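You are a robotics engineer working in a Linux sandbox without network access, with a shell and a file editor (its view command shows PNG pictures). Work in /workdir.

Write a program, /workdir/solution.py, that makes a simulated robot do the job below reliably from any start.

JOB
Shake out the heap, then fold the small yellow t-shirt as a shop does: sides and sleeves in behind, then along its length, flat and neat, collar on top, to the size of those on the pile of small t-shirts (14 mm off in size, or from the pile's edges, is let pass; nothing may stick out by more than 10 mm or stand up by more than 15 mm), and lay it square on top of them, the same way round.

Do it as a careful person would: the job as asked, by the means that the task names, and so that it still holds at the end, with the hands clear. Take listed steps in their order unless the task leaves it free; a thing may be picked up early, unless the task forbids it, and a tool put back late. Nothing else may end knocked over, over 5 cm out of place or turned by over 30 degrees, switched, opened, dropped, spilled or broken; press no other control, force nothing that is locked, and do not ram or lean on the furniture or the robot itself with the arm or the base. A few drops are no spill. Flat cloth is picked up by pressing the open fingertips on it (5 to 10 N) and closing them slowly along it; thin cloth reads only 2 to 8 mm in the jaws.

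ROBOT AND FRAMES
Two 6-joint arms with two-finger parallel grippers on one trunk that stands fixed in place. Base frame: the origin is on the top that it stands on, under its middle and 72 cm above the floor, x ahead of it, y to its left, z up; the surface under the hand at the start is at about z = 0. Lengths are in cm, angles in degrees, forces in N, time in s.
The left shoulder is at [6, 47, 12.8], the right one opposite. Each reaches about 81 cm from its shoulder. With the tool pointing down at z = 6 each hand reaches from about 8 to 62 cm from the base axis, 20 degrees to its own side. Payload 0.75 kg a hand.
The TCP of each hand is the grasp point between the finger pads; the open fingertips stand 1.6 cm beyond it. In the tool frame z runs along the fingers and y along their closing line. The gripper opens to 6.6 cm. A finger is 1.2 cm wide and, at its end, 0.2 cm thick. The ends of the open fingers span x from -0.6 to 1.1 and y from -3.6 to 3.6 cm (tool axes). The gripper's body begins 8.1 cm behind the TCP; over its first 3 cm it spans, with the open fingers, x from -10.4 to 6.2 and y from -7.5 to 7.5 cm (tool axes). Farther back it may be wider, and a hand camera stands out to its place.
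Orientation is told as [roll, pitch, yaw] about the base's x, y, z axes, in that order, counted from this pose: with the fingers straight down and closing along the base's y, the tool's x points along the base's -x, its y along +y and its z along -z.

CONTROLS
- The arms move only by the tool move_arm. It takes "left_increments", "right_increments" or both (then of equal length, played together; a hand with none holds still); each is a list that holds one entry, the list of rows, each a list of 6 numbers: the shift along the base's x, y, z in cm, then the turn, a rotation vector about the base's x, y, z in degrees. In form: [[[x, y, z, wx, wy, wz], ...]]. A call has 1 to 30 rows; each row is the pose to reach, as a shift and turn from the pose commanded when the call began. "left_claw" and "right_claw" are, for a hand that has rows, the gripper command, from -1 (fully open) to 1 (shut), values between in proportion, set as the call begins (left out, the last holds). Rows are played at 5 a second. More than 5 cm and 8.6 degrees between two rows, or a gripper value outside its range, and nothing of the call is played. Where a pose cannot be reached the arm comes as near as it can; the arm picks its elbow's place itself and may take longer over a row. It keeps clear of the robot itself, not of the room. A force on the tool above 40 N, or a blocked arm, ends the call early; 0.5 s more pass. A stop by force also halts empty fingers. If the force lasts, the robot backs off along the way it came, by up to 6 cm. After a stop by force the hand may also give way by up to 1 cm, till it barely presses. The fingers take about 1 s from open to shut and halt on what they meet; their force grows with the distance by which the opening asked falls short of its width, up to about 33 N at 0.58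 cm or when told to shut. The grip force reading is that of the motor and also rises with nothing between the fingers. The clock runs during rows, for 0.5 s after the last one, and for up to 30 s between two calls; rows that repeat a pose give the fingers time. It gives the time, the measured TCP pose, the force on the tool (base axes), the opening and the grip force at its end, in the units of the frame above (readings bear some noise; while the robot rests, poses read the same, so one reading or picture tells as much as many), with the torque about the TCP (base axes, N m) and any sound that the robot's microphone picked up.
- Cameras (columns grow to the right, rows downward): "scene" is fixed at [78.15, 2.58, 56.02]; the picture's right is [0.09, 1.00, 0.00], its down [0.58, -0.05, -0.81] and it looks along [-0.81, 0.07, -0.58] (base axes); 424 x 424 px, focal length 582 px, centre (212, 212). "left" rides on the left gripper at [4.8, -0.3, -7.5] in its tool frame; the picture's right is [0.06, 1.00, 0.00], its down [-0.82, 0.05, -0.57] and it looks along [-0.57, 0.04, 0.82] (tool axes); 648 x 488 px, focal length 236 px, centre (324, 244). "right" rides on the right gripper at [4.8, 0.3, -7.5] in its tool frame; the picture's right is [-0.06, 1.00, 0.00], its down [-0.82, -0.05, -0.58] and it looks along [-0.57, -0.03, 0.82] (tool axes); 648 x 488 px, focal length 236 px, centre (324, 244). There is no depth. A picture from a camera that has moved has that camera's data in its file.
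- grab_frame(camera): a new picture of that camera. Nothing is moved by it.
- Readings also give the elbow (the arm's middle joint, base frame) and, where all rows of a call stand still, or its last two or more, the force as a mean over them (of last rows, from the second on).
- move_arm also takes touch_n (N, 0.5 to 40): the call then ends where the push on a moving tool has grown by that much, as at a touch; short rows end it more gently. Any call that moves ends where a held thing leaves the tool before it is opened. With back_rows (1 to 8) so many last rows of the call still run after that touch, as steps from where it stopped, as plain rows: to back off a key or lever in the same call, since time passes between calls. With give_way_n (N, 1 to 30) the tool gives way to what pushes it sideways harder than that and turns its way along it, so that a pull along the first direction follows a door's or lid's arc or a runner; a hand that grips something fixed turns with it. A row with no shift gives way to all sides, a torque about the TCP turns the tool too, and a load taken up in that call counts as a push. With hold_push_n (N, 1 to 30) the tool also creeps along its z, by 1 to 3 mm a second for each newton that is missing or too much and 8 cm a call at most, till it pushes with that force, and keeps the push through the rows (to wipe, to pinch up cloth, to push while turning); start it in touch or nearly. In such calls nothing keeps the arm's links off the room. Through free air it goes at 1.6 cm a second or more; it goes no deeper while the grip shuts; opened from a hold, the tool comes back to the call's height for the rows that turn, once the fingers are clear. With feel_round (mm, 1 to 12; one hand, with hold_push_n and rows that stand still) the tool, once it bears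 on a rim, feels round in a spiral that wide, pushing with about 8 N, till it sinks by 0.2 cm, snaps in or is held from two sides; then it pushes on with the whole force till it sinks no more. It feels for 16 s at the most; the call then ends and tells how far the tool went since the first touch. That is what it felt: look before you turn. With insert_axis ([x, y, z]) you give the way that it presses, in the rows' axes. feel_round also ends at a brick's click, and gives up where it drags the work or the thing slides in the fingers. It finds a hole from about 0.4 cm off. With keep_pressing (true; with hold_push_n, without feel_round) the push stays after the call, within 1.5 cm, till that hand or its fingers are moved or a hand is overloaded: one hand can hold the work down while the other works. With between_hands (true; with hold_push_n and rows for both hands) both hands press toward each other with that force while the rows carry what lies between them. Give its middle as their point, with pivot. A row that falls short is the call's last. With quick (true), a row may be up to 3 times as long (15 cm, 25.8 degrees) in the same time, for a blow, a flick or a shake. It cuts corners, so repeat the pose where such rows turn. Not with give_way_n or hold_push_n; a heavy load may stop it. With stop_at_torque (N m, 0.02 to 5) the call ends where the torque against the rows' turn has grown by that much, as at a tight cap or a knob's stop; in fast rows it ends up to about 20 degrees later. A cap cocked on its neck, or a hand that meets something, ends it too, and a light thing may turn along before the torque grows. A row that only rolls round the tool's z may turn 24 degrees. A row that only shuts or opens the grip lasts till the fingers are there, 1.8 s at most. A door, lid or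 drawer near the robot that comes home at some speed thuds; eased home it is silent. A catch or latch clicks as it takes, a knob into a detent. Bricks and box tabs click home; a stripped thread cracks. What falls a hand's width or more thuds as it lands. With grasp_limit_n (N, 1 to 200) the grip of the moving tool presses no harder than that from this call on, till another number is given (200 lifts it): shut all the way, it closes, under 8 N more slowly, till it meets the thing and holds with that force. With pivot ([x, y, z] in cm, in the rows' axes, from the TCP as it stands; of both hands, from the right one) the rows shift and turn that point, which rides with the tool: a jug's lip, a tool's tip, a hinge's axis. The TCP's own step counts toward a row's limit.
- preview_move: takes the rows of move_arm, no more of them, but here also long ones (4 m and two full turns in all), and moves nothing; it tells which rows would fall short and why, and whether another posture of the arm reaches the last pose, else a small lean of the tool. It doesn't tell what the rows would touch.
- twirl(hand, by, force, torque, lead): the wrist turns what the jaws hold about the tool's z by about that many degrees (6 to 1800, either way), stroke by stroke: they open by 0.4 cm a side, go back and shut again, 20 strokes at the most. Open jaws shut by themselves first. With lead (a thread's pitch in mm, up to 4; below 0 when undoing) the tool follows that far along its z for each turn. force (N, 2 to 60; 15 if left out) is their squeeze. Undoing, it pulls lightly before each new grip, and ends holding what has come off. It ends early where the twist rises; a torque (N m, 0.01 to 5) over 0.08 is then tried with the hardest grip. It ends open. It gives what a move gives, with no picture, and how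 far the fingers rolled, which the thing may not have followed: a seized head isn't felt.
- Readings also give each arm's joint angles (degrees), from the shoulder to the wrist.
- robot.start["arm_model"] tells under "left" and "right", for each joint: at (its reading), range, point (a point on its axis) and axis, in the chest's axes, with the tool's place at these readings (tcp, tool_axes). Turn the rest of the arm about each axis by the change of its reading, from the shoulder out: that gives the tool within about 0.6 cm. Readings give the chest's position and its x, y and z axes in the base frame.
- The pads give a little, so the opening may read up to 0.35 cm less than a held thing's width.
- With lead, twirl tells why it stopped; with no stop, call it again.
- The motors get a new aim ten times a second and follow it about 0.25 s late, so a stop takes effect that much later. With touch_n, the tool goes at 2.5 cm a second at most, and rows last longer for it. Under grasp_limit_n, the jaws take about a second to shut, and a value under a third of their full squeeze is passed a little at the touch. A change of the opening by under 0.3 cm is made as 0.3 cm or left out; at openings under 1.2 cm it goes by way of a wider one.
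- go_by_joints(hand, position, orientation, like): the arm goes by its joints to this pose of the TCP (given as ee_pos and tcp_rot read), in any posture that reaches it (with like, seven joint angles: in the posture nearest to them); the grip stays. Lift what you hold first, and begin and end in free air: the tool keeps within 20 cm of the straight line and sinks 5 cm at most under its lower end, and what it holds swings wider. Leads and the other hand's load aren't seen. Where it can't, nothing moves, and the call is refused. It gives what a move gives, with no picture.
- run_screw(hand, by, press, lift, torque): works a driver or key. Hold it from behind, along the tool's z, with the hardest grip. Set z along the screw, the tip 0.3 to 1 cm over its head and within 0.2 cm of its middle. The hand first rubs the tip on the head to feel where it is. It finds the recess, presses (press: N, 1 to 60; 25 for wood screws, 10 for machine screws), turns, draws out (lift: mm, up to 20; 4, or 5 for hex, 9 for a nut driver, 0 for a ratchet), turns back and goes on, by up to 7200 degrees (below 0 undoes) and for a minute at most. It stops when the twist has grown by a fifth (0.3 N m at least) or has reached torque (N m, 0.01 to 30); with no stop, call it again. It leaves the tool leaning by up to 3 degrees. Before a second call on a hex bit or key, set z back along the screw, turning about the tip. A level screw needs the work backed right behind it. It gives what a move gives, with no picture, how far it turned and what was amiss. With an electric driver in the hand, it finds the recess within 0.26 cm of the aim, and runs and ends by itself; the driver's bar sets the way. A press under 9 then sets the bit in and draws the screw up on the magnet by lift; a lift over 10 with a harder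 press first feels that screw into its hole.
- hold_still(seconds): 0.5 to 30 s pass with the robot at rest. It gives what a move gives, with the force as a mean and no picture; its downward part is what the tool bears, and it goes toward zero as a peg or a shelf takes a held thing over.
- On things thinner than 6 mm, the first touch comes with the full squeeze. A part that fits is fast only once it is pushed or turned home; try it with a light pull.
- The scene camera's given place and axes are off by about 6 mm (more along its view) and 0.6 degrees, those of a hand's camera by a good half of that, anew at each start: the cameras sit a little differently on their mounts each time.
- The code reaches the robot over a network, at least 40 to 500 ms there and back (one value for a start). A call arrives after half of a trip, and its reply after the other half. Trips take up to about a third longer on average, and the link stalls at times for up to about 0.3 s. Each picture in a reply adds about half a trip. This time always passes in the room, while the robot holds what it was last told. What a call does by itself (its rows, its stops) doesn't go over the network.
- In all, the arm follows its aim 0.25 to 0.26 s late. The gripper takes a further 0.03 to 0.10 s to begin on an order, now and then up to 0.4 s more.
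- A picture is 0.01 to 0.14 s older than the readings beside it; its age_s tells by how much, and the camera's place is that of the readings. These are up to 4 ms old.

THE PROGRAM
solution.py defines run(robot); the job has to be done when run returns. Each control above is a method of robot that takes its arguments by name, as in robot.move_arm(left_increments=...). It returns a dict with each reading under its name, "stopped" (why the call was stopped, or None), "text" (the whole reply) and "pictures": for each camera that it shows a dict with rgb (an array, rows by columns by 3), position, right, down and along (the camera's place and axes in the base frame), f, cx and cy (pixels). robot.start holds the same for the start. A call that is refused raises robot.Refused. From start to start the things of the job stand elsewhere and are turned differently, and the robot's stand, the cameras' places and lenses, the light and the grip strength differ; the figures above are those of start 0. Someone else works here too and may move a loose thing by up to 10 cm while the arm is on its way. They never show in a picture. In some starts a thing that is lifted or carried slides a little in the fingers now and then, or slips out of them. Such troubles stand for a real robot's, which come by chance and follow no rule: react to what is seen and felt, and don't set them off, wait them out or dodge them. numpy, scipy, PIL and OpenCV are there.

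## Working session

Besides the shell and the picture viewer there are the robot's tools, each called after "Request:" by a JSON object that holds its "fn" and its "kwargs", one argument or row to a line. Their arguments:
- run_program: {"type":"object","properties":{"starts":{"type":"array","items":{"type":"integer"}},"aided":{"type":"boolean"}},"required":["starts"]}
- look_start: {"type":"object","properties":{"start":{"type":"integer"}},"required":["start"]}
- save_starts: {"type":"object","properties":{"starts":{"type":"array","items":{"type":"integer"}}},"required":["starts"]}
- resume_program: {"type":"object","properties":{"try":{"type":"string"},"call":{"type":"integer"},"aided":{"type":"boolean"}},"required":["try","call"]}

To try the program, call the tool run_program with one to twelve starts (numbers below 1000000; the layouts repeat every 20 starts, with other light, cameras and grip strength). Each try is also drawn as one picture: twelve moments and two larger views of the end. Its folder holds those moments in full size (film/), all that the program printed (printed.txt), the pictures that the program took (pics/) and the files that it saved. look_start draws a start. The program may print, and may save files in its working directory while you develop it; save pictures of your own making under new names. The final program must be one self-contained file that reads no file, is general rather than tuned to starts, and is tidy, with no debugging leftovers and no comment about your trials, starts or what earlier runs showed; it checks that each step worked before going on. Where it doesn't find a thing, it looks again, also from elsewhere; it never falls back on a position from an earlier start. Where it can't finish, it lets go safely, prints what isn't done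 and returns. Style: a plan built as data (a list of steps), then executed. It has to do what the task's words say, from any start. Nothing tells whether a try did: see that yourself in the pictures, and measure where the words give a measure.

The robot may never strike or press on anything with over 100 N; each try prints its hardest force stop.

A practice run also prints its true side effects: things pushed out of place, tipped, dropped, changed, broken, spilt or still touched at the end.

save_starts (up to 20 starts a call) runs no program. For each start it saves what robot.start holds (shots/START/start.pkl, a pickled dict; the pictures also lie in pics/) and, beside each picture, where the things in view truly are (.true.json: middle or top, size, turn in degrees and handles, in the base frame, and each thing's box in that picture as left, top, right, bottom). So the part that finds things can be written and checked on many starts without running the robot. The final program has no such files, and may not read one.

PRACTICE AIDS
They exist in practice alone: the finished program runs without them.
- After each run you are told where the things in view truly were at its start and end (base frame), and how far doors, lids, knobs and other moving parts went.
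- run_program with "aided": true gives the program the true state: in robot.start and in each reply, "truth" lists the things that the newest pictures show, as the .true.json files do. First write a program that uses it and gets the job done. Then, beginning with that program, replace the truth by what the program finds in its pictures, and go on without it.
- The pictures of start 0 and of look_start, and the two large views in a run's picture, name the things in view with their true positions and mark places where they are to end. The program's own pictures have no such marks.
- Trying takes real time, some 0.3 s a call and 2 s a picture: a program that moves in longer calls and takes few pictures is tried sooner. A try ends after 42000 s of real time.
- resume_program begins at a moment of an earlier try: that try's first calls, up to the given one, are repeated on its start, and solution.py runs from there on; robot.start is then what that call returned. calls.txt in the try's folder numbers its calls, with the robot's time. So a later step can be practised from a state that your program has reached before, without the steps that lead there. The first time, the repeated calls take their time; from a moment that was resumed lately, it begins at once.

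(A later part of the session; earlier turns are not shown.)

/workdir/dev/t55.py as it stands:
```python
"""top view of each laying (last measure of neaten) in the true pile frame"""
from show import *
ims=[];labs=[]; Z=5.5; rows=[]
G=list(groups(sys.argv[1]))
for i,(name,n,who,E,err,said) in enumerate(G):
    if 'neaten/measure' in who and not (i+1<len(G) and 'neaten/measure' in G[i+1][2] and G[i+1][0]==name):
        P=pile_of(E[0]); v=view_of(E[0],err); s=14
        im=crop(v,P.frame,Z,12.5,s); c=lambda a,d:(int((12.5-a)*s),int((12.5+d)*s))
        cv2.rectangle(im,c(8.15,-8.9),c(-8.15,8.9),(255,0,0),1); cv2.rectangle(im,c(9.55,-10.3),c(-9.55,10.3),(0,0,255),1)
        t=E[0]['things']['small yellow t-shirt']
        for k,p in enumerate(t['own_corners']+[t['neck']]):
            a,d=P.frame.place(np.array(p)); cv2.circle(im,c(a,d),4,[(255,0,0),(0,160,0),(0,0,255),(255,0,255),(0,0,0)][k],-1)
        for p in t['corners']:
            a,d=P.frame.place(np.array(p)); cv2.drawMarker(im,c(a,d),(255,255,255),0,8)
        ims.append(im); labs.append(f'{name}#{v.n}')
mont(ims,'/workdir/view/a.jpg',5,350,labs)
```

Request:
{"fn": "run_program", "kwargs": {
  "starts": [182,183,184,185,186,187,188,189,190,193,197,201],
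  "aided": true
}}

```text
start 182: the program ran to its end; ended at 946 s after 477 calls; force stops 0; side effects: none; picture: runs/020_start182/film.png
truly, at the start (base frame, cm): small yellow t-shirt middle [35.2, 7.4, 2.1], its own corners (two of the hem, then the upper outer ends) [[25.3, 8.2, 0.2], [29.2, 4.8, 2.2], [33.6, -4.8, 0.3], [41.0, 15.5, 0.1]], the middle of its top edge [37.5, -1.5, 0.8], 26% lying open; top towel arm middle [71.7, 31.3, 35.0], turned to 12.0 degrees (shut 0.0, open 122.0); glass cloth middle [74.2, 21.5, 16.1], its own corners [[80.5, 31.3, 5.9], [66.7, 13.7, 5.7], [67.9, 12.6, 6.0], [82.0, 29.5, 6.0]], 13% lying open; lowest towel arm middle [76.5, 24.4, 26.0], turned to 42.0 degrees (shut 0.0, open 122.0); folded white t-shirt middle [33.8, -41.1, 3.0], turned -75.0 degrees; folded pink t-shirt middle [34.1, -41.3, 1.0], turned -77.0 degrees
truly, at the end (base frame, cm): small yellow t-shirt middle [33.0, -40.0, 5.5], its own corners (two of the hem, then the upper outer ends) [[38.6, -32.1, 4.5], [39.7, -45.0, 4.5], [36.6, -38.0, 4.5], [36.8, -39.6, 5.8]], the middle of its top edge [42.2, -38.5, 4.4], 31% lying open; folded white t-shirt middle [33.5, -39.9, 3.0], turned -80.0 degrees
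truly, parts that move: top towel arm turns from 0 (shut) to 122 (open) degrees: 12 at the start, 12 to 12 on the way, 12 at the end; lowest towel arm turns from 0 (shut) to 122 (open) degrees: 42 at the start, 42 to 42 on the way, 42 at the end; second towel arm turns from 0 (shut) to 122 (open) degrees: 77 at the start, 77 to 77 on the way, 77 at the end
Could not pat the shirt flat and neat: the folded shirt is 16 mm off in size and sticks out by 12 mm
Could not pat the shirt flat and neat: the folded shirt is 17 mm off in size and stands up by 17 mm
The shirt lies folded on the pile.

start 183: the program ran to its end; ended at 839 s after 456 calls; force stops 0; side effects: none; picture: runs/020_start183/film.png
truly, at the start (base frame, cm): small yellow t-shirt middle [35.6, 7.0, 2.1], its own corners (two of the hem, then the upper outer ends) [[40.4, -1.7, 0.2], [41.1, 3.5, 2.2], [46.6, 12.5, 0.3], [25.6, 7.3, 0.1]], the middle of its top edge [41.7, 13.8, 0.8], 27% lying open; folded white t-shirt middle [28.0, -32.2, 3.0], turned -97.0 degrees; folded pink t-shirt middle [28.3, -32.5, 1.0], turned -99.0 degrees; glass cloth middle [74.2, 21.5, 16.1], its own corners [[80.5, 31.3, 5.9], [66.7, 13.7, 5.7], [67.9, 12.6, 6.0], [82.0, 29.5, 6.0]], 13% lying open; lowest towel arm middle [76.5, 24.4, 26.0], turned to 42.0 degrees (shut 0.0, open 122.0)
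truly, at the end (base frame, cm): small yellow t-shirt middle [29.3, -31.8, 5.4], its own corners (two of the hem, then the upper outer ends) [[35.4, -26.3, 4.5], [35.5, -34.4, 4.6], [32.4, -33.0, 5.1], [31.1, -31.9, 4.5]], the middle of its top edge [38.9, -31.8, 4.2], 30% lying open; folded white t-shirt middle [30.2, -32.0, 3.0], turned -97.0 degrees; folded pink t-shirt middle [30.5, -31.8, 1.0], turned -98.0 degrees
truly, parts that move: lowest towel arm turns from 0 (shut) to 122 (open) degrees: 42 at the start, 42 to 42 on the way, 42 at the end; top towel arm turns from 0 (shut) to 122 (open) degrees: 12 at the start, 12 to 12 on the way, 12 at the end; second towel arm turns from 0 (shut) to 122 (open) degrees: 77 at the start, 77 to 77 on the way, 77 at the end
Could not pat the shirt flat and neat: the folded shirt sticks out by 11 mm
Could not pat the shirt flat and neat: the folded shirt is 17 mm off in size
The shirt lies folded on the pile.

start 184: the program ran to its end; ended at 1727 s after 869 calls; force stops 0; side effects: none; picture: runs/020_start184/film.png
truly, at the start (base frame, cm): small yellow t-shirt middle [40.7, 2.1, 2.1], its own corners (two of the hem, then the upper outer ends) [[49.9, -1.6, 0.2], [47.2, 2.8, 2.2], [45.9, 13.3, 0.3], [32.8, -3.9, 0.1]], the middle of its top edge [41.2, 11.3, 0.8], 26% lying open
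truly, at the end (base frame, cm): small yellow t-shirt middle [27.6, -47.2, 5.4], its own corners (two of the hem, then the upper outer ends) [[33.5, -41.9, 4.6], [32.5, -50.9, 4.5], [31.6, -46.9, 5.7], [32.2, -44.5, 4.5]], the middle of its top edge [36.8, -46.2, 4.2], 31% lying open
truly, parts that move: top towel arm turns from 0 (shut) to 122 (open) degrees: 12 at the start, 12 to 12 on the way, 12 at the end; lowest towel arm turns from 0 (shut) to 122 (open) degrees: 42 at the start, 42 to 42 on the way, 42 at the end
Could not pat the shirt flat and neat: the folded shirt is 22 mm off in size and is 15 mm off the pile's edge
Could not pat the shirt flat and neat: the folded shirt is 15 mm off in size
Could not pat the shirt flat and neat: the folded shirt is 15 mm off in size and sticks out by 13 mm
Could not pat the shirt flat and neat: the folded shirt is 20 mm off in size
Could not shake the shirt out and lay it face up: the cloth is not in the fingers
Not done: the folded shirt is 19 mm off in size

start 185: the program ran to its end; ended at 284 s after 154 calls; force stops 0; side effects: none; picture: runs/020_start185/film.png
truly, at the start (base frame, cm): small yellow t-shirt middle [35.2, 7.4, 2.1], its own corners (two of the hem, then the upper outer ends) [[25.3, 8.2, 0.2], [29.2, 4.8, 2.2], [33.6, -4.8, 0.3], [41.0, 15.5, 0.1]], the middle of its top edge [37.4, -1.5, 0.8], 26% lying open; folded white t-shirt middle [28.9, -29.0, 3.0], turned -58.0 degrees; folded pink t-shirt middle [29.3, -29.1, 1.0], turned -59.0 degrees; top towel arm middle [71.7, 31.3, 35.0], turned to 12.0 degrees (shut 0.0, open 122.0)
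truly, at the end (base frame, cm): small yellow t-shirt middle [26.9, -30.1, 5.5], its own corners (two of the hem, then the upper outer ends) [[31.7, -25.2, 4.8], [33.8, -29.8, 4.9], [30.4, -28.7, 4.5], [29.5, -27.4, 5.8]], the middle of its top edge [35.1, -25.8, 4.4], 29% lying open; folded white t-shirt middle [27.8, -29.3, 3.0], turned -63.0 degrees; folded pink t-shirt middle [27.9, -29.2, 1.0], turned -64.0 degrees
truly, parts that move: top towel arm turns from 0 (shut) to 122 (open) degrees: 12 at the start, 12 to 12 on the way, 12 at the end; lowest towel arm turns from 0 (shut) to 122 (open) degrees: 42 at the start, 42 to 42 on the way, 42 at the end
The shirt lies folded on the pile.

start 186: the program ran to its end; ended at 1068 s after 602 calls; force stops 0; side effects: none; picture: runs/020_start186/film.png
truly, at the start (base frame, cm): small yellow t-shirt middle [35.8, 7.2, 2.1], its own corners (two of the hem, then the upper outer ends) [[45.7, 6.8, 0.2], [41.7, 10.0, 2.2], [36.9, 19.5, 0.3], [30.3, -1.1, 0.1]], the middle of its top edge [33.2, 16.0, 0.8], 26% lying open; folded white t-shirt middle [30.0, -31.6, 3.0], turned -59.0 degrees; folded pink t-shirt middle [30.4, -31.6, 1.0], turned -60.0 degrees; glass cloth middle [74.2, 21.5, 16.1], its own corners [[80.5, 31.3, 5.9], [66.7, 13.7, 5.7], [67.9, 12.6, 6.0], [82.0, 29.5, 6.0]], 13% lying open; lowest towel arm middle [76.5, 24.4, 26.0], turned to 42.0 degrees (shut 0.0, open 122.0)
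truly, at the end (base frame, cm): small yellow t-shirt middle [28.8, -31.7, 5.4], its own corners (two of the hem, then the upper outer ends) [[32.4, -26.3, 4.9], [37.6, -33.7, 4.5], [29.8, -29.4, 4.5], [32.8, -31.2, 5.6]], the middle of its top edge [35.9, -26.5, 4.2], 29% lying open; folded white t-shirt middle [29.0, -31.4, 3.0], turned -59.0 degrees; folded pink t-shirt middle [29.3, -30.6, 1.0], turned -59.0 degrees
truly, parts that move: lowest towel arm turns from 0 (shut) to 122 (open) degrees: 42 at the start, 42 to 42 on the way, 42 at the end; top towel arm turns from 0 (shut) to 122 (open) degrees: 12 at the start, 12 to 12 on the way, 12 at the end; second towel arm turns from 0 (shut) to 122 (open) degrees: 77 at the start, 77 to 77 on the way, 77 at the end
Could not fold the other side and its sleeve in behind: the cloth is not in the fingers
Could not pat the shirt flat and neat: the folded shirt is 15 mm off in size and stands up by 17 mm
Could not pat the shirt flat and neat: the folded shirt stands up by 17 mm
The shirt lies folded on the pile.

start 187: the program ran to its end; ended at 804 s after 517 calls; force stops 0; side effects: none; picture: runs/020_start187/film.png
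truly, at the start (base frame, cm): small yellow t-shirt middle [35.6, 7.0, 2.1], its own corners (two of the hem, then the upper outer ends) [[40.2, -1.8, 0.2], [41.0, 3.4, 2.2], [46.7, 12.2, 0.3], [25.6, 7.5, 0.1]], the middle of its top edge [41.8, 13.7, 0.8], 27% lying open; folded white t-shirt middle [25.7, -41.2, 3.0], turned -72.0 degrees; folded pink t-shirt middle [26.1, -41.4, 1.0], turned -74.0 degrees; glass cloth middle [74.2, 21.5, 16.1], its own corners [[80.5, 31.3, 5.9], [66.7, 13.7, 5.7], [67.9, 12.6, 6.0], [82.0, 29.5, 6.0]], 13% lying open; lowest towel arm middle [76.5, 24.4, 26.0], turned to 42.0 degrees (shut 0.0, open 122.0)
truly, at the end (base frame, cm): small yellow t-shirt middle [25.6, -40.3, 5.3], its own corners (two of the hem, then the upper outer ends) [[32.1, -36.1, 4.6], [30.3, -42.6, 5.2], [27.1, -40.0, 4.5], [31.3, -38.3, 4.5]], the middle of its top edge [35.1, -40.3, 4.2], 31% lying open; folded white t-shirt middle [25.9, -40.5, 3.0], turned -82.0 degrees; top towel arm middle [71.7, 31.3, 35.0], turned to 12.0 degrees (shut 0.0, open 122.0)
truly, parts that move: lowest towel arm turns from 0 (shut) to 122 (open) degrees: 42 at the start, 42 to 42 on the way, 42 at the end; top towel arm turns from 0 (shut) to 122 (open) degrees: 12 at the start, 12 to 12 on the way, 12 at the end
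Could not shake the shirt out and lay it face up: the cloth is not in the fingers
Could not pat the shirt flat and neat: the folded shirt is 24 mm off in size
Could not slide the pile back to its place: the pile is not in sight
Could not slide the pile back to its place: the pile is not in sight
Could not slide the pile back to its place: the pile is not in sight
Could not slide the pile back to its place: the pile is not in sight
Not done: the folded shirt is 17 mm off in size

start 188: the program ran to its end; ended at 1922 s after 1089 calls; force stops 1, the hardest at 54 N; side effects: none; picture: runs/020_start188/film.png
truly, at the start (base frame, cm): small yellow t-shirt middle [35.2, 7.3, 2.1], its own corners (two of the hem, then the upper outer ends) [[26.0, 3.6, 0.2], [31.0, 2.3, 2.2], [39.2, -4.4, 0.3], [36.8, 17.1, 0.1]], the middle of its top edge [41.2, 0.3, 0.8], 27% lying open; top towel arm middle [71.7, 31.3, 35.0], turned to 12.0 degrees (shut 0.0, open 122.0); glass cloth middle [74.2, 21.5, 16.1], its own corners [[80.5, 31.3, 5.9], [66.7, 13.7, 5.7], [67.9, 12.6, 6.0], [82.0, 29.5, 6.0]], 13% lying open; lowest towel arm middle [76.5, 24.4, 26.0], turned to 42.0 degrees (shut 0.0, open 122.0); folded white t-shirt middle [30.1, -40.9, 3.0], turned -78.0 degrees; folded pink t-shirt middle [30.5, -41.1, 1.0], turned -79.0 degrees
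truly, at the end (base frame, cm): small yellow t-shirt middle [29.0, -41.6, 5.5], its own corners (two of the hem, then the upper outer ends) [[33.4, -37.2, 4.5], [35.1, -43.6, 4.5], [32.6, -41.8, 4.3], [31.8, -39.2, 4.2]], the middle of its top edge [38.5, -40.9, 3.5], 30% lying open; folded white t-shirt middle [28.7, -41.0, 3.0], turned -80.0 degrees
truly, parts that move: top towel arm turns from 0 (shut) to 122 (open) degrees: 12 at the start, 11 to 12 on the way, 11 at the end; lowest towel arm turns from 0 (shut) to 122 (open) degrees: 42 at the start, 42 to 42 on the way, 42 at the end; second towel arm turns from 0 (shut) to 122 (open) degrees: 77 at the start, 77 to 77 on the way, 77 at the end
Could not fold one side and its sleeve in behind: the cloth is not in the fingers
Could not pat the shirt flat and neat: the folded shirt stands up by 19 mm
Could not fold the other side and its sleeve in behind: the cloth is not in the fingers
Could not fold the other side and its sleeve in behind: the cloth is not in the fingers
Could not pat the shirt flat and neat: the folded shirt is 22 mm off in size
Could not fold one side and its sleeve in behind: the cloth is not in the fingers
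Could not pat the shirt flat and neat: the folded shirt stands up by 19 mm
Could not shake the shirt out and lay it face up: stopped in row 6 (left hand): the force on the tool passed its limit at 54 N (the readings are from after the stop); the commanded pose is now the measured one
Could not fold one side and its sleeve in behind: the cloth is not in the fingers
Could not fold one side and its sleeve in behind: the cloth is not in the fingers
Could not pat the shirt flat and neat: the folded shirt stands up by 19 mm
Not done: the folded shirt stands up by 23 mm

start 189: the program ran to its end; ended at 301 s after 167 calls; force stops 0; side effects: none; picture: runs/020_start189/film.png
truly, at the start (base frame, cm): small yellow t-shirt middle [35.2, 7.3, 2.1], its own corners (two of the hem, then the upper outer ends) [[25.3, 6.5, 0.2], [29.7, 3.8, 2.2], [35.7, -4.9, 0.3], [39.5, 16.3, 0.1]], the middle of its top edge [38.9, -1.0, 0.8], 27% lying open; folded white t-shirt middle [31.1, -24.8, 3.0], turned -127.0 degrees; folded pink t-shirt middle [31.2, -25.2, 1.0], turned -128.0 degrees; glass cloth middle [74.2, 21.5, 16.1], its own corners [[80.5, 31.3, 5.9], [66.7, 13.7, 5.7], [67.9, 12.6, 6.0], [82.0, 29.5, 6.0]], 13% lying open; lowest towel arm middle [76.5, 24.4, 26.0], turned to 42.0 degrees (shut 0.0, open 122.0)
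truly, at the end (base frame, cm): small yellow t-shirt middle [32.2, -26.8, 5.4], its own corners (two of the hem, then the upper outer ends) [[39.0, -26.2, 4.5], [35.8, -30.7, 4.6], [37.3, -28.1, 4.4], [36.5, -27.3, 5.6]], the middle of its top edge [40.6, -30.9, 4.3], 30% lying open; folded white t-shirt middle [33.0, -26.9, 3.0], turned -116.0 degrees; folded pink t-shirt middle [33.2, -27.0, 1.0], turned -117.0 degrees
truly, parts that move: lowest towel arm turns from 0 (shut) to 122 (open) degrees: 42 at the start, 42 to 42 on the way, 42 at the end
The shirt lies folded on the pile.

start 190: the program ran to its end; ended at 239 s after 138 calls; force stops 0; side effects: none; picture: runs/020_start190/film.png
truly, at the start (base frame, cm): small yellow t-shirt middle [35.4, 7.5, 2.1], its own corners (two of the hem, then the upper outer ends) [[29.2, 15.3, 0.2], [29.4, 10.1, 2.2], [25.4, 0.4, 0.3], [45.2, 8.9, 0.1]], the middle of its top edge [30.5, -0.2, 0.8], 27% lying open; folded white t-shirt middle [36.2, -32.7, 3.0], turned -53.0 degrees; folded pink t-shirt middle [36.6, -32.8, 1.0], turned -55.0 degrees; top towel arm middle [71.7, 31.3, 35.0], turned to 12.0 degrees (shut 0.0, open 122.0)
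truly, at the end (base frame, cm): small yellow t-shirt middle [36.1, -32.2, 5.4], its own corners (two of the hem, then the upper outer ends) [[38.4, -24.5, 4.5], [42.7, -31.2, 4.7], [39.2, -27.9, 4.1], [38.7, -27.9, 5.6]], the middle of its top edge [43.9, -26.8, 4.3], 29% lying open; folded white t-shirt middle [37.1, -31.8, 3.0], turned -54.0 degrees; folded pink t-shirt middle [37.2, -31.4, 1.0], turned -54.0 degrees
truly, parts that move: top towel arm turns from 0 (shut) to 122 (open) degrees: 12 at the start, 12 to 12 on the way, 12 at the end; lowest towel arm turns from 0 (shut) to 122 (open) degrees: 42 at the start, 42 to 42 on the way, 42 at the end
The shirt lies folded on the pile.

start 193: the program ran to its end; ended at 310 s after 162 calls; force stops 0; side effects: none; picture: runs/020_start193/film.png
truly, at the start (base frame, cm): small yellow t-shirt middle [35.5, 7.0, 2.1], its own corners (two of the hem, then the upper outer ends) [[38.2, -2.5, 0.2], [40.1, 2.3, 2.2], [47.5, 9.8, 0.3], [25.9, 9.6, 0.1]], the middle of its top edge [43.0, 12.2, 0.8], 27% lying open; top towel arm middle [71.7, 31.3, 35.0], turned to 12.0 degrees (shut 0.0, open 122.0); glass cloth middle [74.2, 21.5, 16.1], its own corners [[80.5, 31.3, 5.9], [66.7, 13.7, 5.7], [67.9, 12.6, 6.0], [82.0, 29.5, 6.0]], 13% lying open; lowest towel arm middle [76.5, 24.4, 26.0], turned to 42.0 degrees (shut 0.0, open 122.0)
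truly, at the end (base frame, cm): small yellow t-shirt middle [34.7, -42.2, 5.4], its own corners (two of the hem, then the upper outer ends) [[42.2, -39.6, 4.5], [38.7, -46.5, 5.2], [38.4, -43.3, 5.2], [38.7, -43.8, 6.3]], the middle of its top edge [44.4, -43.0, 4.3], 30% lying open
truly, parts that move: top towel arm turns from 0 (shut) to 122 (open) degrees: 12 at the start, 12 to 12 on the way, 12 at the end; lowest towel arm turns from 0 (shut) to 122 (open) degrees: 42 at the start, 42 to 42 on the way, 42 at the end
Not done: the folded shirt is 17 mm off in size

start 197: the program ran to its end; ended at 249 s after 146 calls; force stops 0; side effects: none; picture: runs/020_start197/film.png
truly, at the start (base frame, cm): small yellow t-shirt middle [35.3, 7.5, 2.1], its own corners (two of the hem, then the upper outer ends) [[27.9, 14.2, 0.2], [29.0, 9.1, 2.2], [26.7, -1.2, 0.3], [44.8, 10.5, 0.1]], the middle of its top edge [31.8, -0.9, 0.8], 27% lying open; folded white t-shirt middle [35.3, -25.9, 3.0], turned -122.0 degrees; folded pink t-shirt middle [35.4, -26.3, 1.0], turned -123.0 degrees; glass cloth middle [74.2, 21.5, 16.1], its own corners [[80.5, 31.3, 5.9], [66.7, 13.7, 5.7], [67.9, 12.6, 6.0], [82.0, 29.5, 6.0]], 13% lying open; lowest towel arm middle [76.5, 24.4, 26.0], turned to 42.0 degrees (shut 0.0, open 122.0)
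truly, at the end (base frame, cm): small yellow t-shirt middle [36.6, -26.1, 5.4], its own corners (two of the hem, then the upper outer ends) [[44.5, -25.5, 5.4], [40.6, -29.9, 4.9], [41.4, -27.9, 4.3], [41.0, -25.6, 5.7]], the middle of its top edge [45.7, -28.5, 4.5], 30% lying open; folded white t-shirt middle [37.0, -26.7, 3.0], turned -108.0 degrees
truly, parts that move: lowest towel arm turns from 0 (shut) to 122 (open) degrees: 42 at the start, 42 to 42 on the way, 42 at the end; top towel arm turns from 0 (shut) to 122 (open) degrees: 12 at the start, 12 to 12 on the way, 12 at the end
The shirt lies folded on the pile.

start 201: the program ran to its end; ended at 248 s after 142 calls; force stops 0; side effects: none; picture: runs/020_start201/film.png
truly, at the start (base frame, cm): small yellow t-shirt middle [35.6, 7.6, 2.1], its own corners (two of the hem, then the upper outer ends) [[36.0, 17.5, 0.2], [32.7, 13.5, 2.2], [23.3, 8.7, 0.3], [43.9, 2.1, 0.1]], the middle of its top edge [26.8, 5.0, 0.8], 26% lying open; glass cloth middle [74.2, 21.5, 16.1], its own corners [[80.5, 31.3, 5.9], [66.7, 13.7, 5.7], [67.9, 12.6, 6.0], [82.0, 29.5, 6.0]], 13% lying open; lowest towel arm middle [76.5, 24.4, 26.0], turned to 42.0 degrees (shut 0.0, open 122.0)
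truly, at the end (base frame, cm): small yellow t-shirt middle [28.6, -40.7, 5.4], its own corners (two of the hem, then the upper outer ends) [[34.8, -37.2, 4.7], [34.7, -45.1, 4.8], [32.7, -39.5, 5.2], [33.5, -36.8, 5.1]], the middle of its top edge [37.8, -43.7, 4.1], 30% lying open; folded white t-shirt middle [29.0, -41.0, 3.0], turned -97.0 degrees
truly, parts that move: lowest towel arm turns from 0 (shut) to 122 (open) degrees: 42 at the start, 42 to 42 on the way, 42 at the end; top towel arm turns from 0 (shut) to 122 (open) degrees: 12 at the start, 12 to 12 on the way, 12 at the end
The shirt lies folded on the pile.
```

```bash
cd /workdir; for d in runs/020_start*; do echo "== $d"; grep '>>' $d/trace.txt | grep 'box\|setback\|folded length\|pinched\|laid' | cut -c6-200 | sed "s/np.float64//g" | grep -v laid | sed 's/{.*}//' ; done
```

```text
== runs/020_start182
pinched [0.69, 0.66]  11.5
folded length 0.4 34.4 15.2
box [[0.5, 1.1, -0.1, 0.6], [-0.6, 0.3, -0.4, -0.1]] [1.6 1.1 0.9 1.4] [6.5 7.4] 2 top 7.4 ['is 16 mm off in size']
box [[0.5, 1.2, -0.1, 0.6], [-0.6, 0.2, -0.4, -0.1]] [1.6 1.2 1.2 1.4] [6.5 7.4] 3 top 7.4 ['is 16 mm off in size', 'sticks out by 12 mm']
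setback pat the s the folded shirt is 16 mm off in size and sticks out by 12 mm
pinched [0.75, 0.39]  12.4
folded length -0.2 34.9 16.2
box [[0.6, 0.5, 0.8, 0.7], [-0.2, -0.7, 0.1, -0.6]] [1.5 0.8 0.6 1.7] [6.8 7.7] 8 top 7.8 ['is 15 mm off in size', 'stands up by 17 mm']
box [[0.3, 0.5, 0.9, 0.8], [-0.3, -0.8, 0.1, -0.5]] [1.7 0.9 0.4 1.7] [6.7 7.7] 8 top 7.8 ['is 17 mm off in size', 'stands up by 17 mm']
setback pat the s the folded shirt is 17 mm off in size and stands up by 17 mm
pinched [0.72, 0.63]  11.5
folded length 0.3 34.9 15.1
box [[0.7, 0.6, 0.2, 0.8], [-0.1, -0.1, -0.1, -0.0]] [1.3 0.8 1.  1.3] [6.7 7.3] 2 top 7.3 []
box [[0.5, 0.2, 0.2, 0.8], [-0.3, -0.3, -0.1, 0.0]] [1.  0.8 0.7 1.5] [6.7 7.5] 3 top 7.4 []
== runs/020_start183
pinched [0.75, 0.68]  10.6
folded length 0.2 34.7 15.0
box [[0.4, -0.2, -0.3, 0.5], [-0.7, -0.4, -0.5, -0.2]] [1.1 0.7 1.1 1. ] [6.5 7. ] 0 top 7.1 ['sticks out by 11 mm']
box [[0.5, -0.2, -0.3, 0.6], [-0.7, -0.3, -0.5, -0.2]] [1.1 0.7 1.1 1. ] [6.5 7. ] 1 top 7.1 ['sticks out by 11 mm']
setback pat the s the folded shirt sticks out by 11 mm
pinched [0.71, 0.68]  12.2
folded length 0.2 34.4 15.8
box [[0.5, 1.2, -0.1, 0.8], [-0.1, 0.1, -0.3, -0.1]] [1.6 1.2 0.9 0.9] [6.4 6.9] -1 top 7.1 ['is 16 mm off in size']
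box [[0.5, 1.2, -0.1, 0.9], [-0.1, 0.2, -0.3, 0.0]] [1.7 1.2 0.9 0.9] [6.4 6.9] -1 top 7.0 ['is 17 mm off in size']
setback pat the s the folded shirt is 17 mm off in size
pinched [0.65, 0.65]  11.3
folded length 0.0 34.7 15.5
box [[0.2, 1.0, 0.3, 0.5], [-0.4, 0.3, 0.0, -0.2]] [1.2 1.  0.9 1.2] [6.4 7.2] 2 top 7.3 []
box [[0.2, 0.8, 0.4, 0.6], [-0.4, 0.2, 0.0, -0.1]] [1.  0.8 0.9 1.3] [6.4 7.3] 2 top 7.3 []
== runs/020_start184
pinched [0.64, 0.56]  12.4
folded length 0.2 34.8 16.7
box [[1.5, 0.8, 0.4, 1.0], [0.9, -0.1, 0.1, -0.1]] [2.3 1.5 0.6 1.2] [6.4 7.2] 4 top 7.4 ['is 23 mm off in size', "is 15 mm off the pile's edge"]
box [[1.5, 0.7, 0.4, 1.1], [0.8, -0.1, 0.1, -0.0]] [2.2 1.5 0.5 1.1] [6.4 7.1] 4 top 7.3 ['is 22 mm off in size', "is 15 mm off the pile's edge"]
setback pat the s the folded shirt is 22 mm off in size and is 15 mm off the pile's edge
pinched [0.7, 0.7]  11.4
folded length -0.0 34.4 15.6
box [[0.6, 1.1, 0.4, 0.6], [-0.1, 0.1, 0.1, -0.2]] [1.7 1.1 0.9 1.1] [6.4 7.1] -1 top 7.4 ['is 17 mm off in size']
box [[0.5, 0.9, 0.7, 0.9], [-0.0, 0.1, 0.2, -0.1]] [1.5 0.9 0.8 0.9] [6.3 6.9] 0 top 7.1 ['is 15 mm off in size']
setback pat the s the folded shirt is 15 mm off in size
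pinched [0.67, 0.73]  10.8
folded length 0.1 35.0 14.9
box [[1.3, 0.4, 0.1, 0.6], [-0.4, -0.1, -0.1, 0.1]] [1.7 1.3 1.8 1.1] [6.4 7.1] -1 top 7.2 ['is 17 mm off in size', 'sticks out by 18 mm']
box [[1.1, 0.4, 0.1, 0.7], [-0.3, -0.0, -0.2, 0.1]] [1.5 1.1 1.3 1.1] [6.3 7.1] 1 top 7.1 ['is 15 mm off in size', 'sticks out by 13 mm']
setback pat the s the folded shirt is 15 mm off in size and sticks out by 13 mm
pinched [0.76, 0.45]  11.9
folded length -0.1 35.4 15.8
box [[0.8, 1.2, 0.3, 0.5], [0.1, 0.7, 0.0, -0.3]] [2.  1.2 0.9 1.2] [6.4 7.2] -2 top 7.3 ['is 20 mm off in size']
box [[0.7, 1.3, 0.4, 0.6], [0.1, 0.7, 0.1, -0.2]] [2.  1.3 0.8 1. ] [6.3 7. ] -1 top 7.2 ['is 20 mm off in size']
setback pat the s the folded shirt is 20 mm off in size
setback shake the the cloth is not in the fingers
pinched [0.7, 0.67]  11.9
folded length 0.3 35.1 16.4
box [[1.2, 0.5, 0.8, 0.6], [0.2, 0.1, 0.4, -0.2]] [1.7 1.2 0.9 1. ] [6.3 7. ] 1 top 7.2 ['is 17 mm off in size']
box [[1.0, 0.6, 0.8, 0.7], [0.2, 0.2, 0.4, -0.2]] [1.6 1.  0.7 0.9] [6.3 6.9] 1 top 7.2 ['is 16 mm off in size']
box [[0.6, 0.8, 0.9, 0.9], [-0.1, 0.2, 0.4, -0.1]] [1.9 0.9 0.8 1. ] [6.3 7. ] -1 top 7.3 ['is 19 mm off in size']
== runs/020_start185
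pinched [0.68, 0.7]  10.8
folded length 0.0 34.6 15.0
box [[0.2, -0.3, 0.5, 0.5], [-0.6, -0.4, 0.2, -0.6]] [1.1 0.6 0.5 1.4] [6.7 7.4] 3 top 7.4 []
box [[0.1, -0.1, 0.5, 0.5], [-0.7, -0.3, 0.3, -0.7]] [1.  0.7 0.5 1.3] [6.7 7.3] 3 top 7.4 []
== runs/020_start186
setback fold the  the cloth is not in the fingers
pinched [0.63, 0.43]  12.1
folded length 0.1 34.5 15.9
box [[1.1, 0.4, -0.5, 0.9], [0.2, -0.1, -0.7, 0.2]] [1.5 1.1 0.7 1.8] [7.  7.8] 4 top 7.4 ['is 15 mm off in size', 'stands up by 18 mm']
box [[1.1, 0.4, -0.4, 0.9], [0.2, -0.1, -0.6, 0.1]] [1.5 1.1 0.7 1.7] [7.  7.7] 3 top 7.4 ['is 15 mm off in size', 'stands up by 17 mm']
setback pat the s the folded shirt is 15 mm off in size and stands up by 17 mm
pinched [0.73, 0.59]  10.9
folded length 0.3 34.7 15.2
box [[0.6, 0.4, -0.2, 1.2], [-0.1, 0.1, -0.6, 0.2]] [1.  1.2 0.5 1.6] [7.  7.6] 2 top 7.8 ['stands up by 16 mm']
box [[0.5, 0.3, -0.2, 1.2], [-0.1, 0.1, -0.6, 0.1]] [1.  1.2 0.5 1.7] [6.9 7.7] 3 top 7.8 ['stands up by 17 mm']
setback pat the s the folded shirt stands up by 17 mm
pinched [0.73, 0.69]  11.4
folded length -0.1 34.7 15.1
box [[0.4, 0.1, -0.3, 0.7], [-0.4, -0.6, -0.6, -0.0]] [1.  0.7 0.8 1.4] [6.9 7.4] 3 top 7.4 []
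box [[0.4, 0.1, -0.6, 0.5], [-0.5, -0.5, -0.8, -0.2]] [1.  0.8 0.7 1.5] [7.1 7.5] 2 top 7.4 []
== runs/020_start187
setback shake the the cloth is not in the fingers
pinched [0.76, 0.57]  11.7
folded length 0.2 34.6 16.1
box [[1.1, 1.2, 0.2, 0.7], [0.3, 0.5, -0.2, -0.0]] [2.3 1.2 0.7 1.1] [6.3 7.1] 1 top 7.3 ['is 23 mm off in size']
box [[1.2, 1.2, 0.2, 1.0], [0.4, 0.4, -0.1, 0.0]] [2.4 1.2 0.8 0.9] [6.2 6.9] 1 top 7.2 ['is 24 mm off in size']
setback pat the s the folded shirt is 24 mm off in size
pinched [0.63, 0.65]  10.7
folded length 0.3 34.8 15.2
box [[1.3, 0.3, 0.5, 0.5], [0.1, -0.2, 0.2, -0.5]] [1.6 1.3 0.8 0.9] [6.2 6.9] 4 top 7.2 ['is 16 mm off in size']
box [[1.1, 0.2, 0.4, 0.7], [0.1, -0.1, 0.2, -0.3]] [1.3 1.1 0.7 0.8] [6.1 6.8] 3 top 7.1 []
setback slide the the pile is not in sight
setback slide the the pile is not in sight
setback slide the the pile is not in sight
setback slide the the pile is not in sight
box [[0.9, 0.5, 1.3, 0.3], [0.0, 0.1, 0.7, -0.5]] [1.7 1.3 1.  1. ] [6.2 7. ] -1 top 7.1 ['is 17 mm off in size']
== runs/020_start188
setback fold one  the cloth is not in the fingers
pinched [0.43, 0.49]  11.5
folded length 0.1 34.7 15.2
box [[0.8, 0.3, -0.6, 1.3], [-0.1, -0.1, -1.0, 0.7]] [1.1 1.3 0.7 2. ] [7.2 8. ] 3 top 7.9 ['stands up by 20 mm']
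box [[0.7, 0.1, -0.6, 1.4], [-0.2, -0.2, -1.0, 0.7]] [0.8 1.4 0.8 1.9] [7.1 7.9] 2 top 7.8 ['stands up by 19 mm']
setback pat the s the folded shirt stands up by 19 mm
setback fold the  the cloth is not in the fingers
setback fold the  the cloth is not in the fingers
pinched [0.64, 0.38]  13.0
folded length -0.2 35.1 16.7
box [[1.1, 1.2, 0.1, 0.5], [0.6, 0.2, -0.1, -0.3]] [2.3 1.2 1.1 1.3] [6.7 7.3] 0 top 7.2 ['is 23 mm off in size', 'sticks out by 11 mm']
box [[0.9, 1.2, 0.2, 0.7], [0.4, 0.2, -0.1, -0.3]] [2.2 1.2 1.  1.3] [6.6 7.3] 0 top 7.1 ['is 22 mm off in size']
setback pat the s the folded shirt is 22 mm off in size
setback fold one  the cloth is not in the fingers
pinched [0.41, 0.38]  12.5
folded length -0.1 35.0 15.7
box [[0.5, 0.6, 0.1, 1.1], [-0.1, 0.1, -0.4, 0.1]] [1.2 1.1 0.7 1.9] [7.  7.9] 1 top 7.7 ['stands up by 19 mm']
box [[0.6, 0.5, 0.2, 1.1], [-0.0, 0.1, -0.2, 0.2]] [1.3 1.1 0.6 1.9] [7.  7.9] 1 top 7.6 ['stands up by 19 mm']
setback pat the s the folded shirt stands up by 19 mm
setback shake the stopped in row 6 (left hand): the force on the tool passed its limit at 54 N (the readings are from after the stop); the commanded pose is now the measured one
setback fold one  the cloth is not in the fingers
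setback fold one  the cloth is not in the fingers
pinched [0.67, 0.41]  11.2
folded length 0.1 34.8 14.5
box [[-0.1, -0.2, -0.4, 0.8], [-0.8, -0.6, -0.6, 0.4]] [1.4 0.8 0.5 1.9] [6.8 7.9] 3 top 7.7 ['stands up by 19 mm']
box [[-0.1, -0.2, -0.4, 1.0], [-0.8, -0.6, -0.6, 0.4]] [1.4 1.  0.5 1.9] [6.8 7.9] 2 top 7.7 ['stands up by 19 mm']
setback pat the s the folded shirt stands up by 19 mm
pinched [0.7, 0.52]  12.2
folded length 0.2 34.6 15.3
box [[0.2, 0.9, -0.6, 0.8], [-0.4, 0.2, -0.8, 0.1]] [1.1 0.9 0.8 2.1] [6.9 8.1] 1 top 7.8 ['stands up by 21 mm']
box [[0.2, 0.8, -0.6, 0.9], [-0.4, 0.2, -0.8, 0.2]] [1.  0.9 0.6 2.1] [6.8 8.1] 0 top 7.7 ['stands up by 21 mm']
box [[-0.0, 0.9, -0.7, 1.3], [-0.6, 0.1, -1.0, 0.4]] [0.8 1.3 0.7 2.3] [7.2 8.3] 0 top 7.8 ['stands up by 23 mm']
== runs/020_start189
pinched [0.67, 0.64]  11.2
folded length 0.1 34.7 14.9
box [[-0.2, 0.7, 0.4, 0.8], [-0.6, 0.2, 0.1, -0.2]] [1.2 0.8 0.6 1.1] [6.3 7.1] 1 top 7.2 []
box [[-0.3, 0.6, 0.6, 0.9], [-0.6, 0.1, 0.2, -0.0]] [1.4 0.9 0.5 1.2] [6.3 7.2] 0 top 7.3 []
== runs/020_start190
pinched [0.72, 0.7]  11.1
folded length -0.3 34.7 14.8
box [[0.4, -0.2, 0.5, 0.7], [-0.4, -0.7, 0.2, -0.1]] [1.2 0.7 0.8 1.2] [6.6 7.2] 1 top 7.2 []
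box [[0.0, 0.1, 0.6, 0.7], [-0.7, -0.6, 0.3, -0.1]] [1.3 0.7 0.7 1.1] [6.5 7.1] 0 top 7.2 []
== runs/020_start193
pinched [0.78, 0.63]  12.2
folded length 0.1 34.9 16.2
box [[1.0, 0.4, 0.7, 0.8], [0.2, -0.4, 0.3, -0.1]] [1.4 1.  0.6 1.2] [6.3 7.2] 3 top 7.4 []
box [[0.7, 0.4, 0.9, 0.8], [0.0, -0.4, 0.5, -0.1]] [1.7 0.9 0.6 1.1] [6.2 7.1] 2 top 7.6 ['is 17 mm off in size']
== runs/020_start197
pinched [0.64, 0.38]  11.2
folded length 0.4 34.8 14.8
box [[0.9, 0.4, 0.2, 0.7], [0.3, -0.2, -0.0, -0.6]] [1.3 0.9 0.7 1.2] [6.3 7.2] 1 top 7.3 []
box [[1.2, 0.0, 0.3, 0.8], [0.3, -0.5, -0.0, -0.2]] [1.2 1.2 0.8 1.3] [6.5 7.3] 3 top 7.4 []
== runs/020_start201
pinched [0.75, 0.38]  10.9
folded length 0.2 34.5 14.9
box [[-0.2, 0.4, -0.1, 0.7], [-0.8, 0.1, -0.3, 0.0]] [0.7 0.8 0.5 1.1] [6.5 7.1] 1 top 7.3 []
box [[-0.3, 0.4, -0.2, 1.1], [-0.8, 0.1, -0.4, 0.3]] [1.  1.1 0.4 1.1] [6.5 7.1] 0 top 7.3 []
```

```bash
cd /workdir/dev && python3 mk.py 020 && OMP_NUM_THREADS=1 python3 t55.py 020; cat show.py mk.py
```

```text
020_start182 69 [(74, 'fetch_pile/slide_pile/go', 'folded white', np.float64(23.5)), (148, '_pile_aside/slide_pile/go', 'folded white', np.float64(14.0)), (226, 'fetch_pile/slide_pile/go', 'folded white', np.float64(13.7)), (300, '_pile_aside/slide_pile/go', 'folded white', np.float64(14.3)), (390, 'fetch_pile/slide_pile/go', 'folded white', np.float64(15.2)), (446, 'return_pile/slide_pile/go', 'folded white', np.float64(13.8)), (459, 'return_pile/slide_pile/go', 'folded white', np.float64(9.5))]
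020_start183 69 [(86, 'fetch_pile/slide_pile/go', 'folded white', np.float64(13.4)), (160, '_pile_aside/slide_pile/go', 'folded white', np.float64(13.1)), (254, 'fetch_pile/slide_pile/go', 'folded white', np.float64(13.8)), (328, '_pile_aside/slide_pile/go', 'folded white', np.float64(14.3)), (392, 'fetch_pile/slide_pile/go', 'folded white', np.float64(13.7)), (438, 'return_pile/slide_pile/go', 'folded white', np.float64(14.1))]
020_start184 128 [(86, 'fetch_pile/slide_pile/go', 'folded white', np.float64(28.3)), (93, 'fetch_pile/slide_pile/go', 'folded white', np.float64(5.9)), (167, '_pile_aside/slide_pile/go', 'folded white', np.float64(14.3)), (241, 'fetch_pile/slide_pile/go', 'folded white', np.float64(13.9)), (315, '_pile_aside/slide_pile/go', 'folded white', np.float64(14.7)), (449, 'fetch_pile/slide_pile/go', 'folded white', np.float64(15.9)), (523, '_pile_aside/slide_pile/go', 'folded white', np.float64(15.6)), (601, 'fetch_pile/slide_pile/go', 'folded white', np.float64(15.3)), (675, '_pile_aside/slide_pile/go', 'folded white', np.float64(15.8)), (778, 'fetch_pile/slide_pile/go', 'folded white', np.float64(16.9)), (842, 'return_pile/slide_pile/go', 'folded white', np.float64(13.5)), (851, 'return_pile/slide_pile/go', 'folded white', np.float64(18.3))]
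020_start185 21 [(74, 'fetch_pile/slide_pile/go', 'folded white', np.float64(9.9)), (81, 'fetch_pile/slide_pile/go', 'folded white', np.float64(4.8)), (127, 'return_pile/slide_pile/go', 'folded white', np.float64(9.2)), (136, 'return_pile/slide_pile/go', 'folded white', np.float64(6.0))]
020_start186 87 [(95, 'fetch_pile/slide_pile/go', 'folded white', np.float64(12.2)), (102, 'fetch_pile/slide_pile/go', 'folded white', np.float64(6.4)), (176, '_pile_aside/slide_pile/go', 'folded white', np.float64(13.9)), (356, 'fetch_pile/slide_pile/go', 'folded white', np.float64(14.8)), (430, '_pile_aside/slide_pile/go', 'folded white', np.float64(15.9)), (519, 'fetch_pile/slide_pile/go', 'folded white', np.float64(14.3)), (575, 'return_pile/slide_pile/go', 'folded white', np.float64(10.7)), (584, 'return_pile/slide_pile/go', 'folded white', np.float64(6.6))]
020_start187 52 [(95, 'fetch_pile/slide_pile/go', 'folded white', np.float64(21.1)), (102, 'fetch_pile/slide_pile/go', 'folded white', np.float64(6.0)), (176, '_pile_aside/slide_pile/go', 'folded white', np.float64(14.6)), (262, 'fetch_pile/slide_pile/go', 'folded white', np.float64(15.0)), (334, 'return_pile/slide_pile/go', 'folded white', np.float64(12.2)), (351, 'return_pile/slide_pile/go', 'folded white', np.float64(13.7)), (360, 'return_pile/slide_pile/go', 'folded white', np.float64(17.9)), (473, 'return_pile/slide_pile/go', 'folded white', np.float64(15.8)), (482, 'return_pile/slide_pile/go', 'folded white', np.float64(11.1)), (495, 'return_pile/slide_pile/go', 'folded white', np.float64(10.7))]
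020_start188 165 [(83, 'fetch_pile/slide_pile/go', 'folded white', np.float64(23.6)), (157, '_pile_aside/slide_pile/go', 'folded white', np.float64(14.2)), (380, 'fetch_pile/slide_pile/go', 'folded white', np.float64(13.5)), (454, '_pile_aside/slide_pile/go', 'folded white', np.float64(14.3)), (527, 'fetch_pile/slide_pile/go', 'folded white', np.float64(14.7)), (601, '_pile_aside/slide_pile/go', 'folded white', np.float64(14.5)), (752, 'fetch_pile/slide_pile/go', 'folded white', np.float64(14.9)), (826, '_pile_aside/slide_pile/go', 'folded white', np.float64(14.2)), (994, 'fetch_pile/slide_pile/go', 'folded white', np.float64(14.7)), (1062, 'return_pile/slide_pile/go', 'folded white', np.float64(11.4)), (1071, 'return_pile/slide_pile/go', 'folded white', np.float64(13.5))]
020_start189 21 [(74, 'fetch_pile/slide_pile/go', 'folded white', np.float64(11.2)), (130, 'return_pile/slide_pile/go', 'folded white', np.float64(3.5)), (149, 'return_pile/slide_pile/go', 'folded white', np.float64(9.5))]
020_start190 21 [(74, 'fetch_pile/slide_pile/go', 'folded white', np.float64(15.8)), (120, 'return_pile/slide_pile/go', 'folded white', np.float64(15.4))]
020_start193 23 [(86, 'fetch_pile/slide_pile/go', 'folded white', np.float64(26.4)), (136, 'return_pile/slide_pile/go', 'folded white', np.float64(26.3))]
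020_start197 21 [(74, 'fetch_pile/slide_pile/go', 'folded white', np.float64(11.8)), (119, 'return_pile/slide_pile/go', 'folded white', np.float64(3.1)), (128, 'return_pile/slide_pile/go', 'folded white', np.float64(9.5))]
020_start201 21 [(74, 'fetch_pile/slide_pile/go', 'folded white', np.float64(23.7)), (124, 'return_pile/slide_pile/go', 'folded white', np.float64(22.6))]
from core import *; from rec import load; from mont import mont
import ast, sys
def rd(last,h):
    a=Arms.__new__(Arms); a.state=last; return a.reading(h) if h in HANDS else None
def errors_of(log):
    t=[e['text'] for e in log if e['what']=='say' and e['text'].startswith('cal')]
    return {'table':{c:View('scene',p).table_colour for c,p in log[0]['reply']['pictures'].items()},**{k:np.array(v) for k,v in ast.literal_eval(t[-1][t[-1].rindex('{'):]).items()}}
def view_of(e,err):
    c,p=next(iter(e['reply']['pictures'].items())); v=View(c,p,rd(e['last'],c),e['last'].get(c+'_finger_gap'),err['table'][c]); v.correct(err[c]); v.n=e['n']; v.who=e['who']
    v.truth=next((t for t in e['reply'].get('truth') or [] if 'yellow' in t['name']),None); return v
def looks(log,who=''): return [e for e in log if e['what']=='grab_frame' and who in e['who']]
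def top(v,c=(32,4),half=28,s=7,z=0.3):
    X,Y=np.meshgrid(c[0]+half-np.arange(2*half*s)/s,c[1]+half-np.arange(2*half*s)/s,indexing='ij')
    im=np.ascontiguousarray(v.sample(v.rgb[...,::-1],np.stack([X,Y,0*X+z],-1)).astype(np.uint8))
    px=lambda p:(int(round((c[1]+half-p[1])*s)),int(round((c[0]+half-p[0])*s)))
    if getattr(v,'truth',None):
        for p,col in zip(v.truth['own_corners']+[v.truth['neck']],[(0,0,255),(255,0,0),(0,160,0),(255,0,255),(0,0,0)]): cv2.circle(im,px(v.spots(v.pixels(np.array(p)),z)),2,col,-1)
    return im,px
def draw(C,M=None,c=(32,4),half=28,s=7,ends=True):
    ims=[top(v,c,half,s,C.z) for v in C.views[-2:]]; px=ims[0][1]
    X,Y=np.meshgrid(c[0]+half-np.arange(2*half*s)/s,c[1]+half-np.arange(2*half*s)/s,indexing='ij'); G=np.stack([X,Y,0*X+C.z],-1)
    W=[v.sample(v.open_pixels(),G)*1e6/(1+norm(G-v.place))+1e-9 for v in C.views[-2:]]
    im=np.ascontiguousarray(np.where((W[0]>=W[-1])[...,None],ims[0][0],ims[-1][0]))
    if M is not None:
        for p,w in zip(M.frame.point(M.PLACES)[::2],M.support[::2]): cv2.circle(im,px(p),1,(0,255,0) if w>.6 else (0,0,255),-1)
    if ends:
        for e in C.loose_ends():
            cv2.line(im,px(e.point),px(e.point+2*e.inward),(255,0,0),1); cv2.putText(im,f'{e.worth*10:.0f}',px(e.point-2*e.inward),0,.4,(255,255,255),1)
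    return im
def surveys(log,who='survey'):
    err=errors_of(log); L=looks(log,who); out=[]
    for e in L:
        if out and out[-1][-1].n==e['n']-1: out[-1].append(view_of(e,err))
        else: out.append([view_of(e,err)])
    return out
if __name__=='__main__':
    who,cam,cols=sys.argv[1],sys.argv[2],int(sys.argv[3]); ims=[];labs=[]
    for run in sys.argv[4:]:
        log=load(run); err=errors_of(log)
        for e in looks(log,who):
            if cam not in e['args']['camera']: continue
            v=view_of(e,err); ims.append(top(v)[0]); labs.append(f"{run[9:]} #{v.n}")
    mont(ims,'/workdir/view/a.jpg',cols,min(392,1900//cols),labs)
import pickle,glob
def groups(pat):
    for f in sorted(glob.glob(f'/workdir/dev/set/{pat}*.pk')):
        for n,who,E,err,said in pickle.load(open(f,'rb')): yield f.split('/')[-1][:-3].replace('_start','.')[1:],n,who,E,err,said
def pile_of(e):
    t=e['things']['folded white t-shirt']; return Box(at(t['centre']),wrap(t['yaw']+90),16.3,17.8)
def crop(v,F,z,half=14,s=10,image=None):
    a,d=np.meshgrid(half-np.arange(2*half*s)/s,-half+np.arange(2*half*s)/s); G=F.point(np.stack([a,d],-1))+z*UP
    return np.ascontiguousarray(np.clip(v.sample(v.rgb[...,::-1] if image is None else image,G),0,255).astype(np.uint8))
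"""collects surveys (with truth) of the given runs into small pickles: dev/set/RUN.pk = [(n, who, [look entries], err, what was done before)]"""
from show import *
import pickle,glob,os
os.makedirs('/workdir/dev/set',exist_ok=True)
for pat in sys.argv[1:]:
  for run in sorted(glob.glob(f'/workdir/runs/{pat}*')):
    run=run.split('/')[-1]
    try: log=load(run); err=errors_of(log)
    except Exception as x: print(run,x); continue
    G=[]; T={}; said=''; pile0=None; moves=[]; held=False; prev=None
    for e in log:
        for t in (e.get('reply') or {}).get('truth') or []:
            if t['name'] in T and 'centre' in t and 'push' not in e.get('who','') and ('white' in t['name'] or 'yellow' in t['name'] and not held):
                d=norm(np.subtract(t['centre'],T[t['name']]['centre']))
                if d>1: moves.append((e['n'],e['who'][-25:],t['name'][:12],round(d,1)))
            T[t['name']]=t
        if 'hold_push_n' in e.get('args',{}): held=True
        if e['what']=='say' and e['text'].split()[0] in('did','setback','folded'): said=e['text']
        if e['what']=='grab_frame':
            e['things']=dict(T)
            if G and G[-1][1]==e['who'] and ('survey' not in e['who'] or G[-1][2][-1]['n']==e['n']-1): G[-1][2].append(e)
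            else: G.append((e['n'],e['who'],[e],err,said))
    pickle.dump(G,open(f'/workdir/dev/set/{run}.pk','wb')); print(run,len(G),moves)
```

View /workdir/view/a.jpg

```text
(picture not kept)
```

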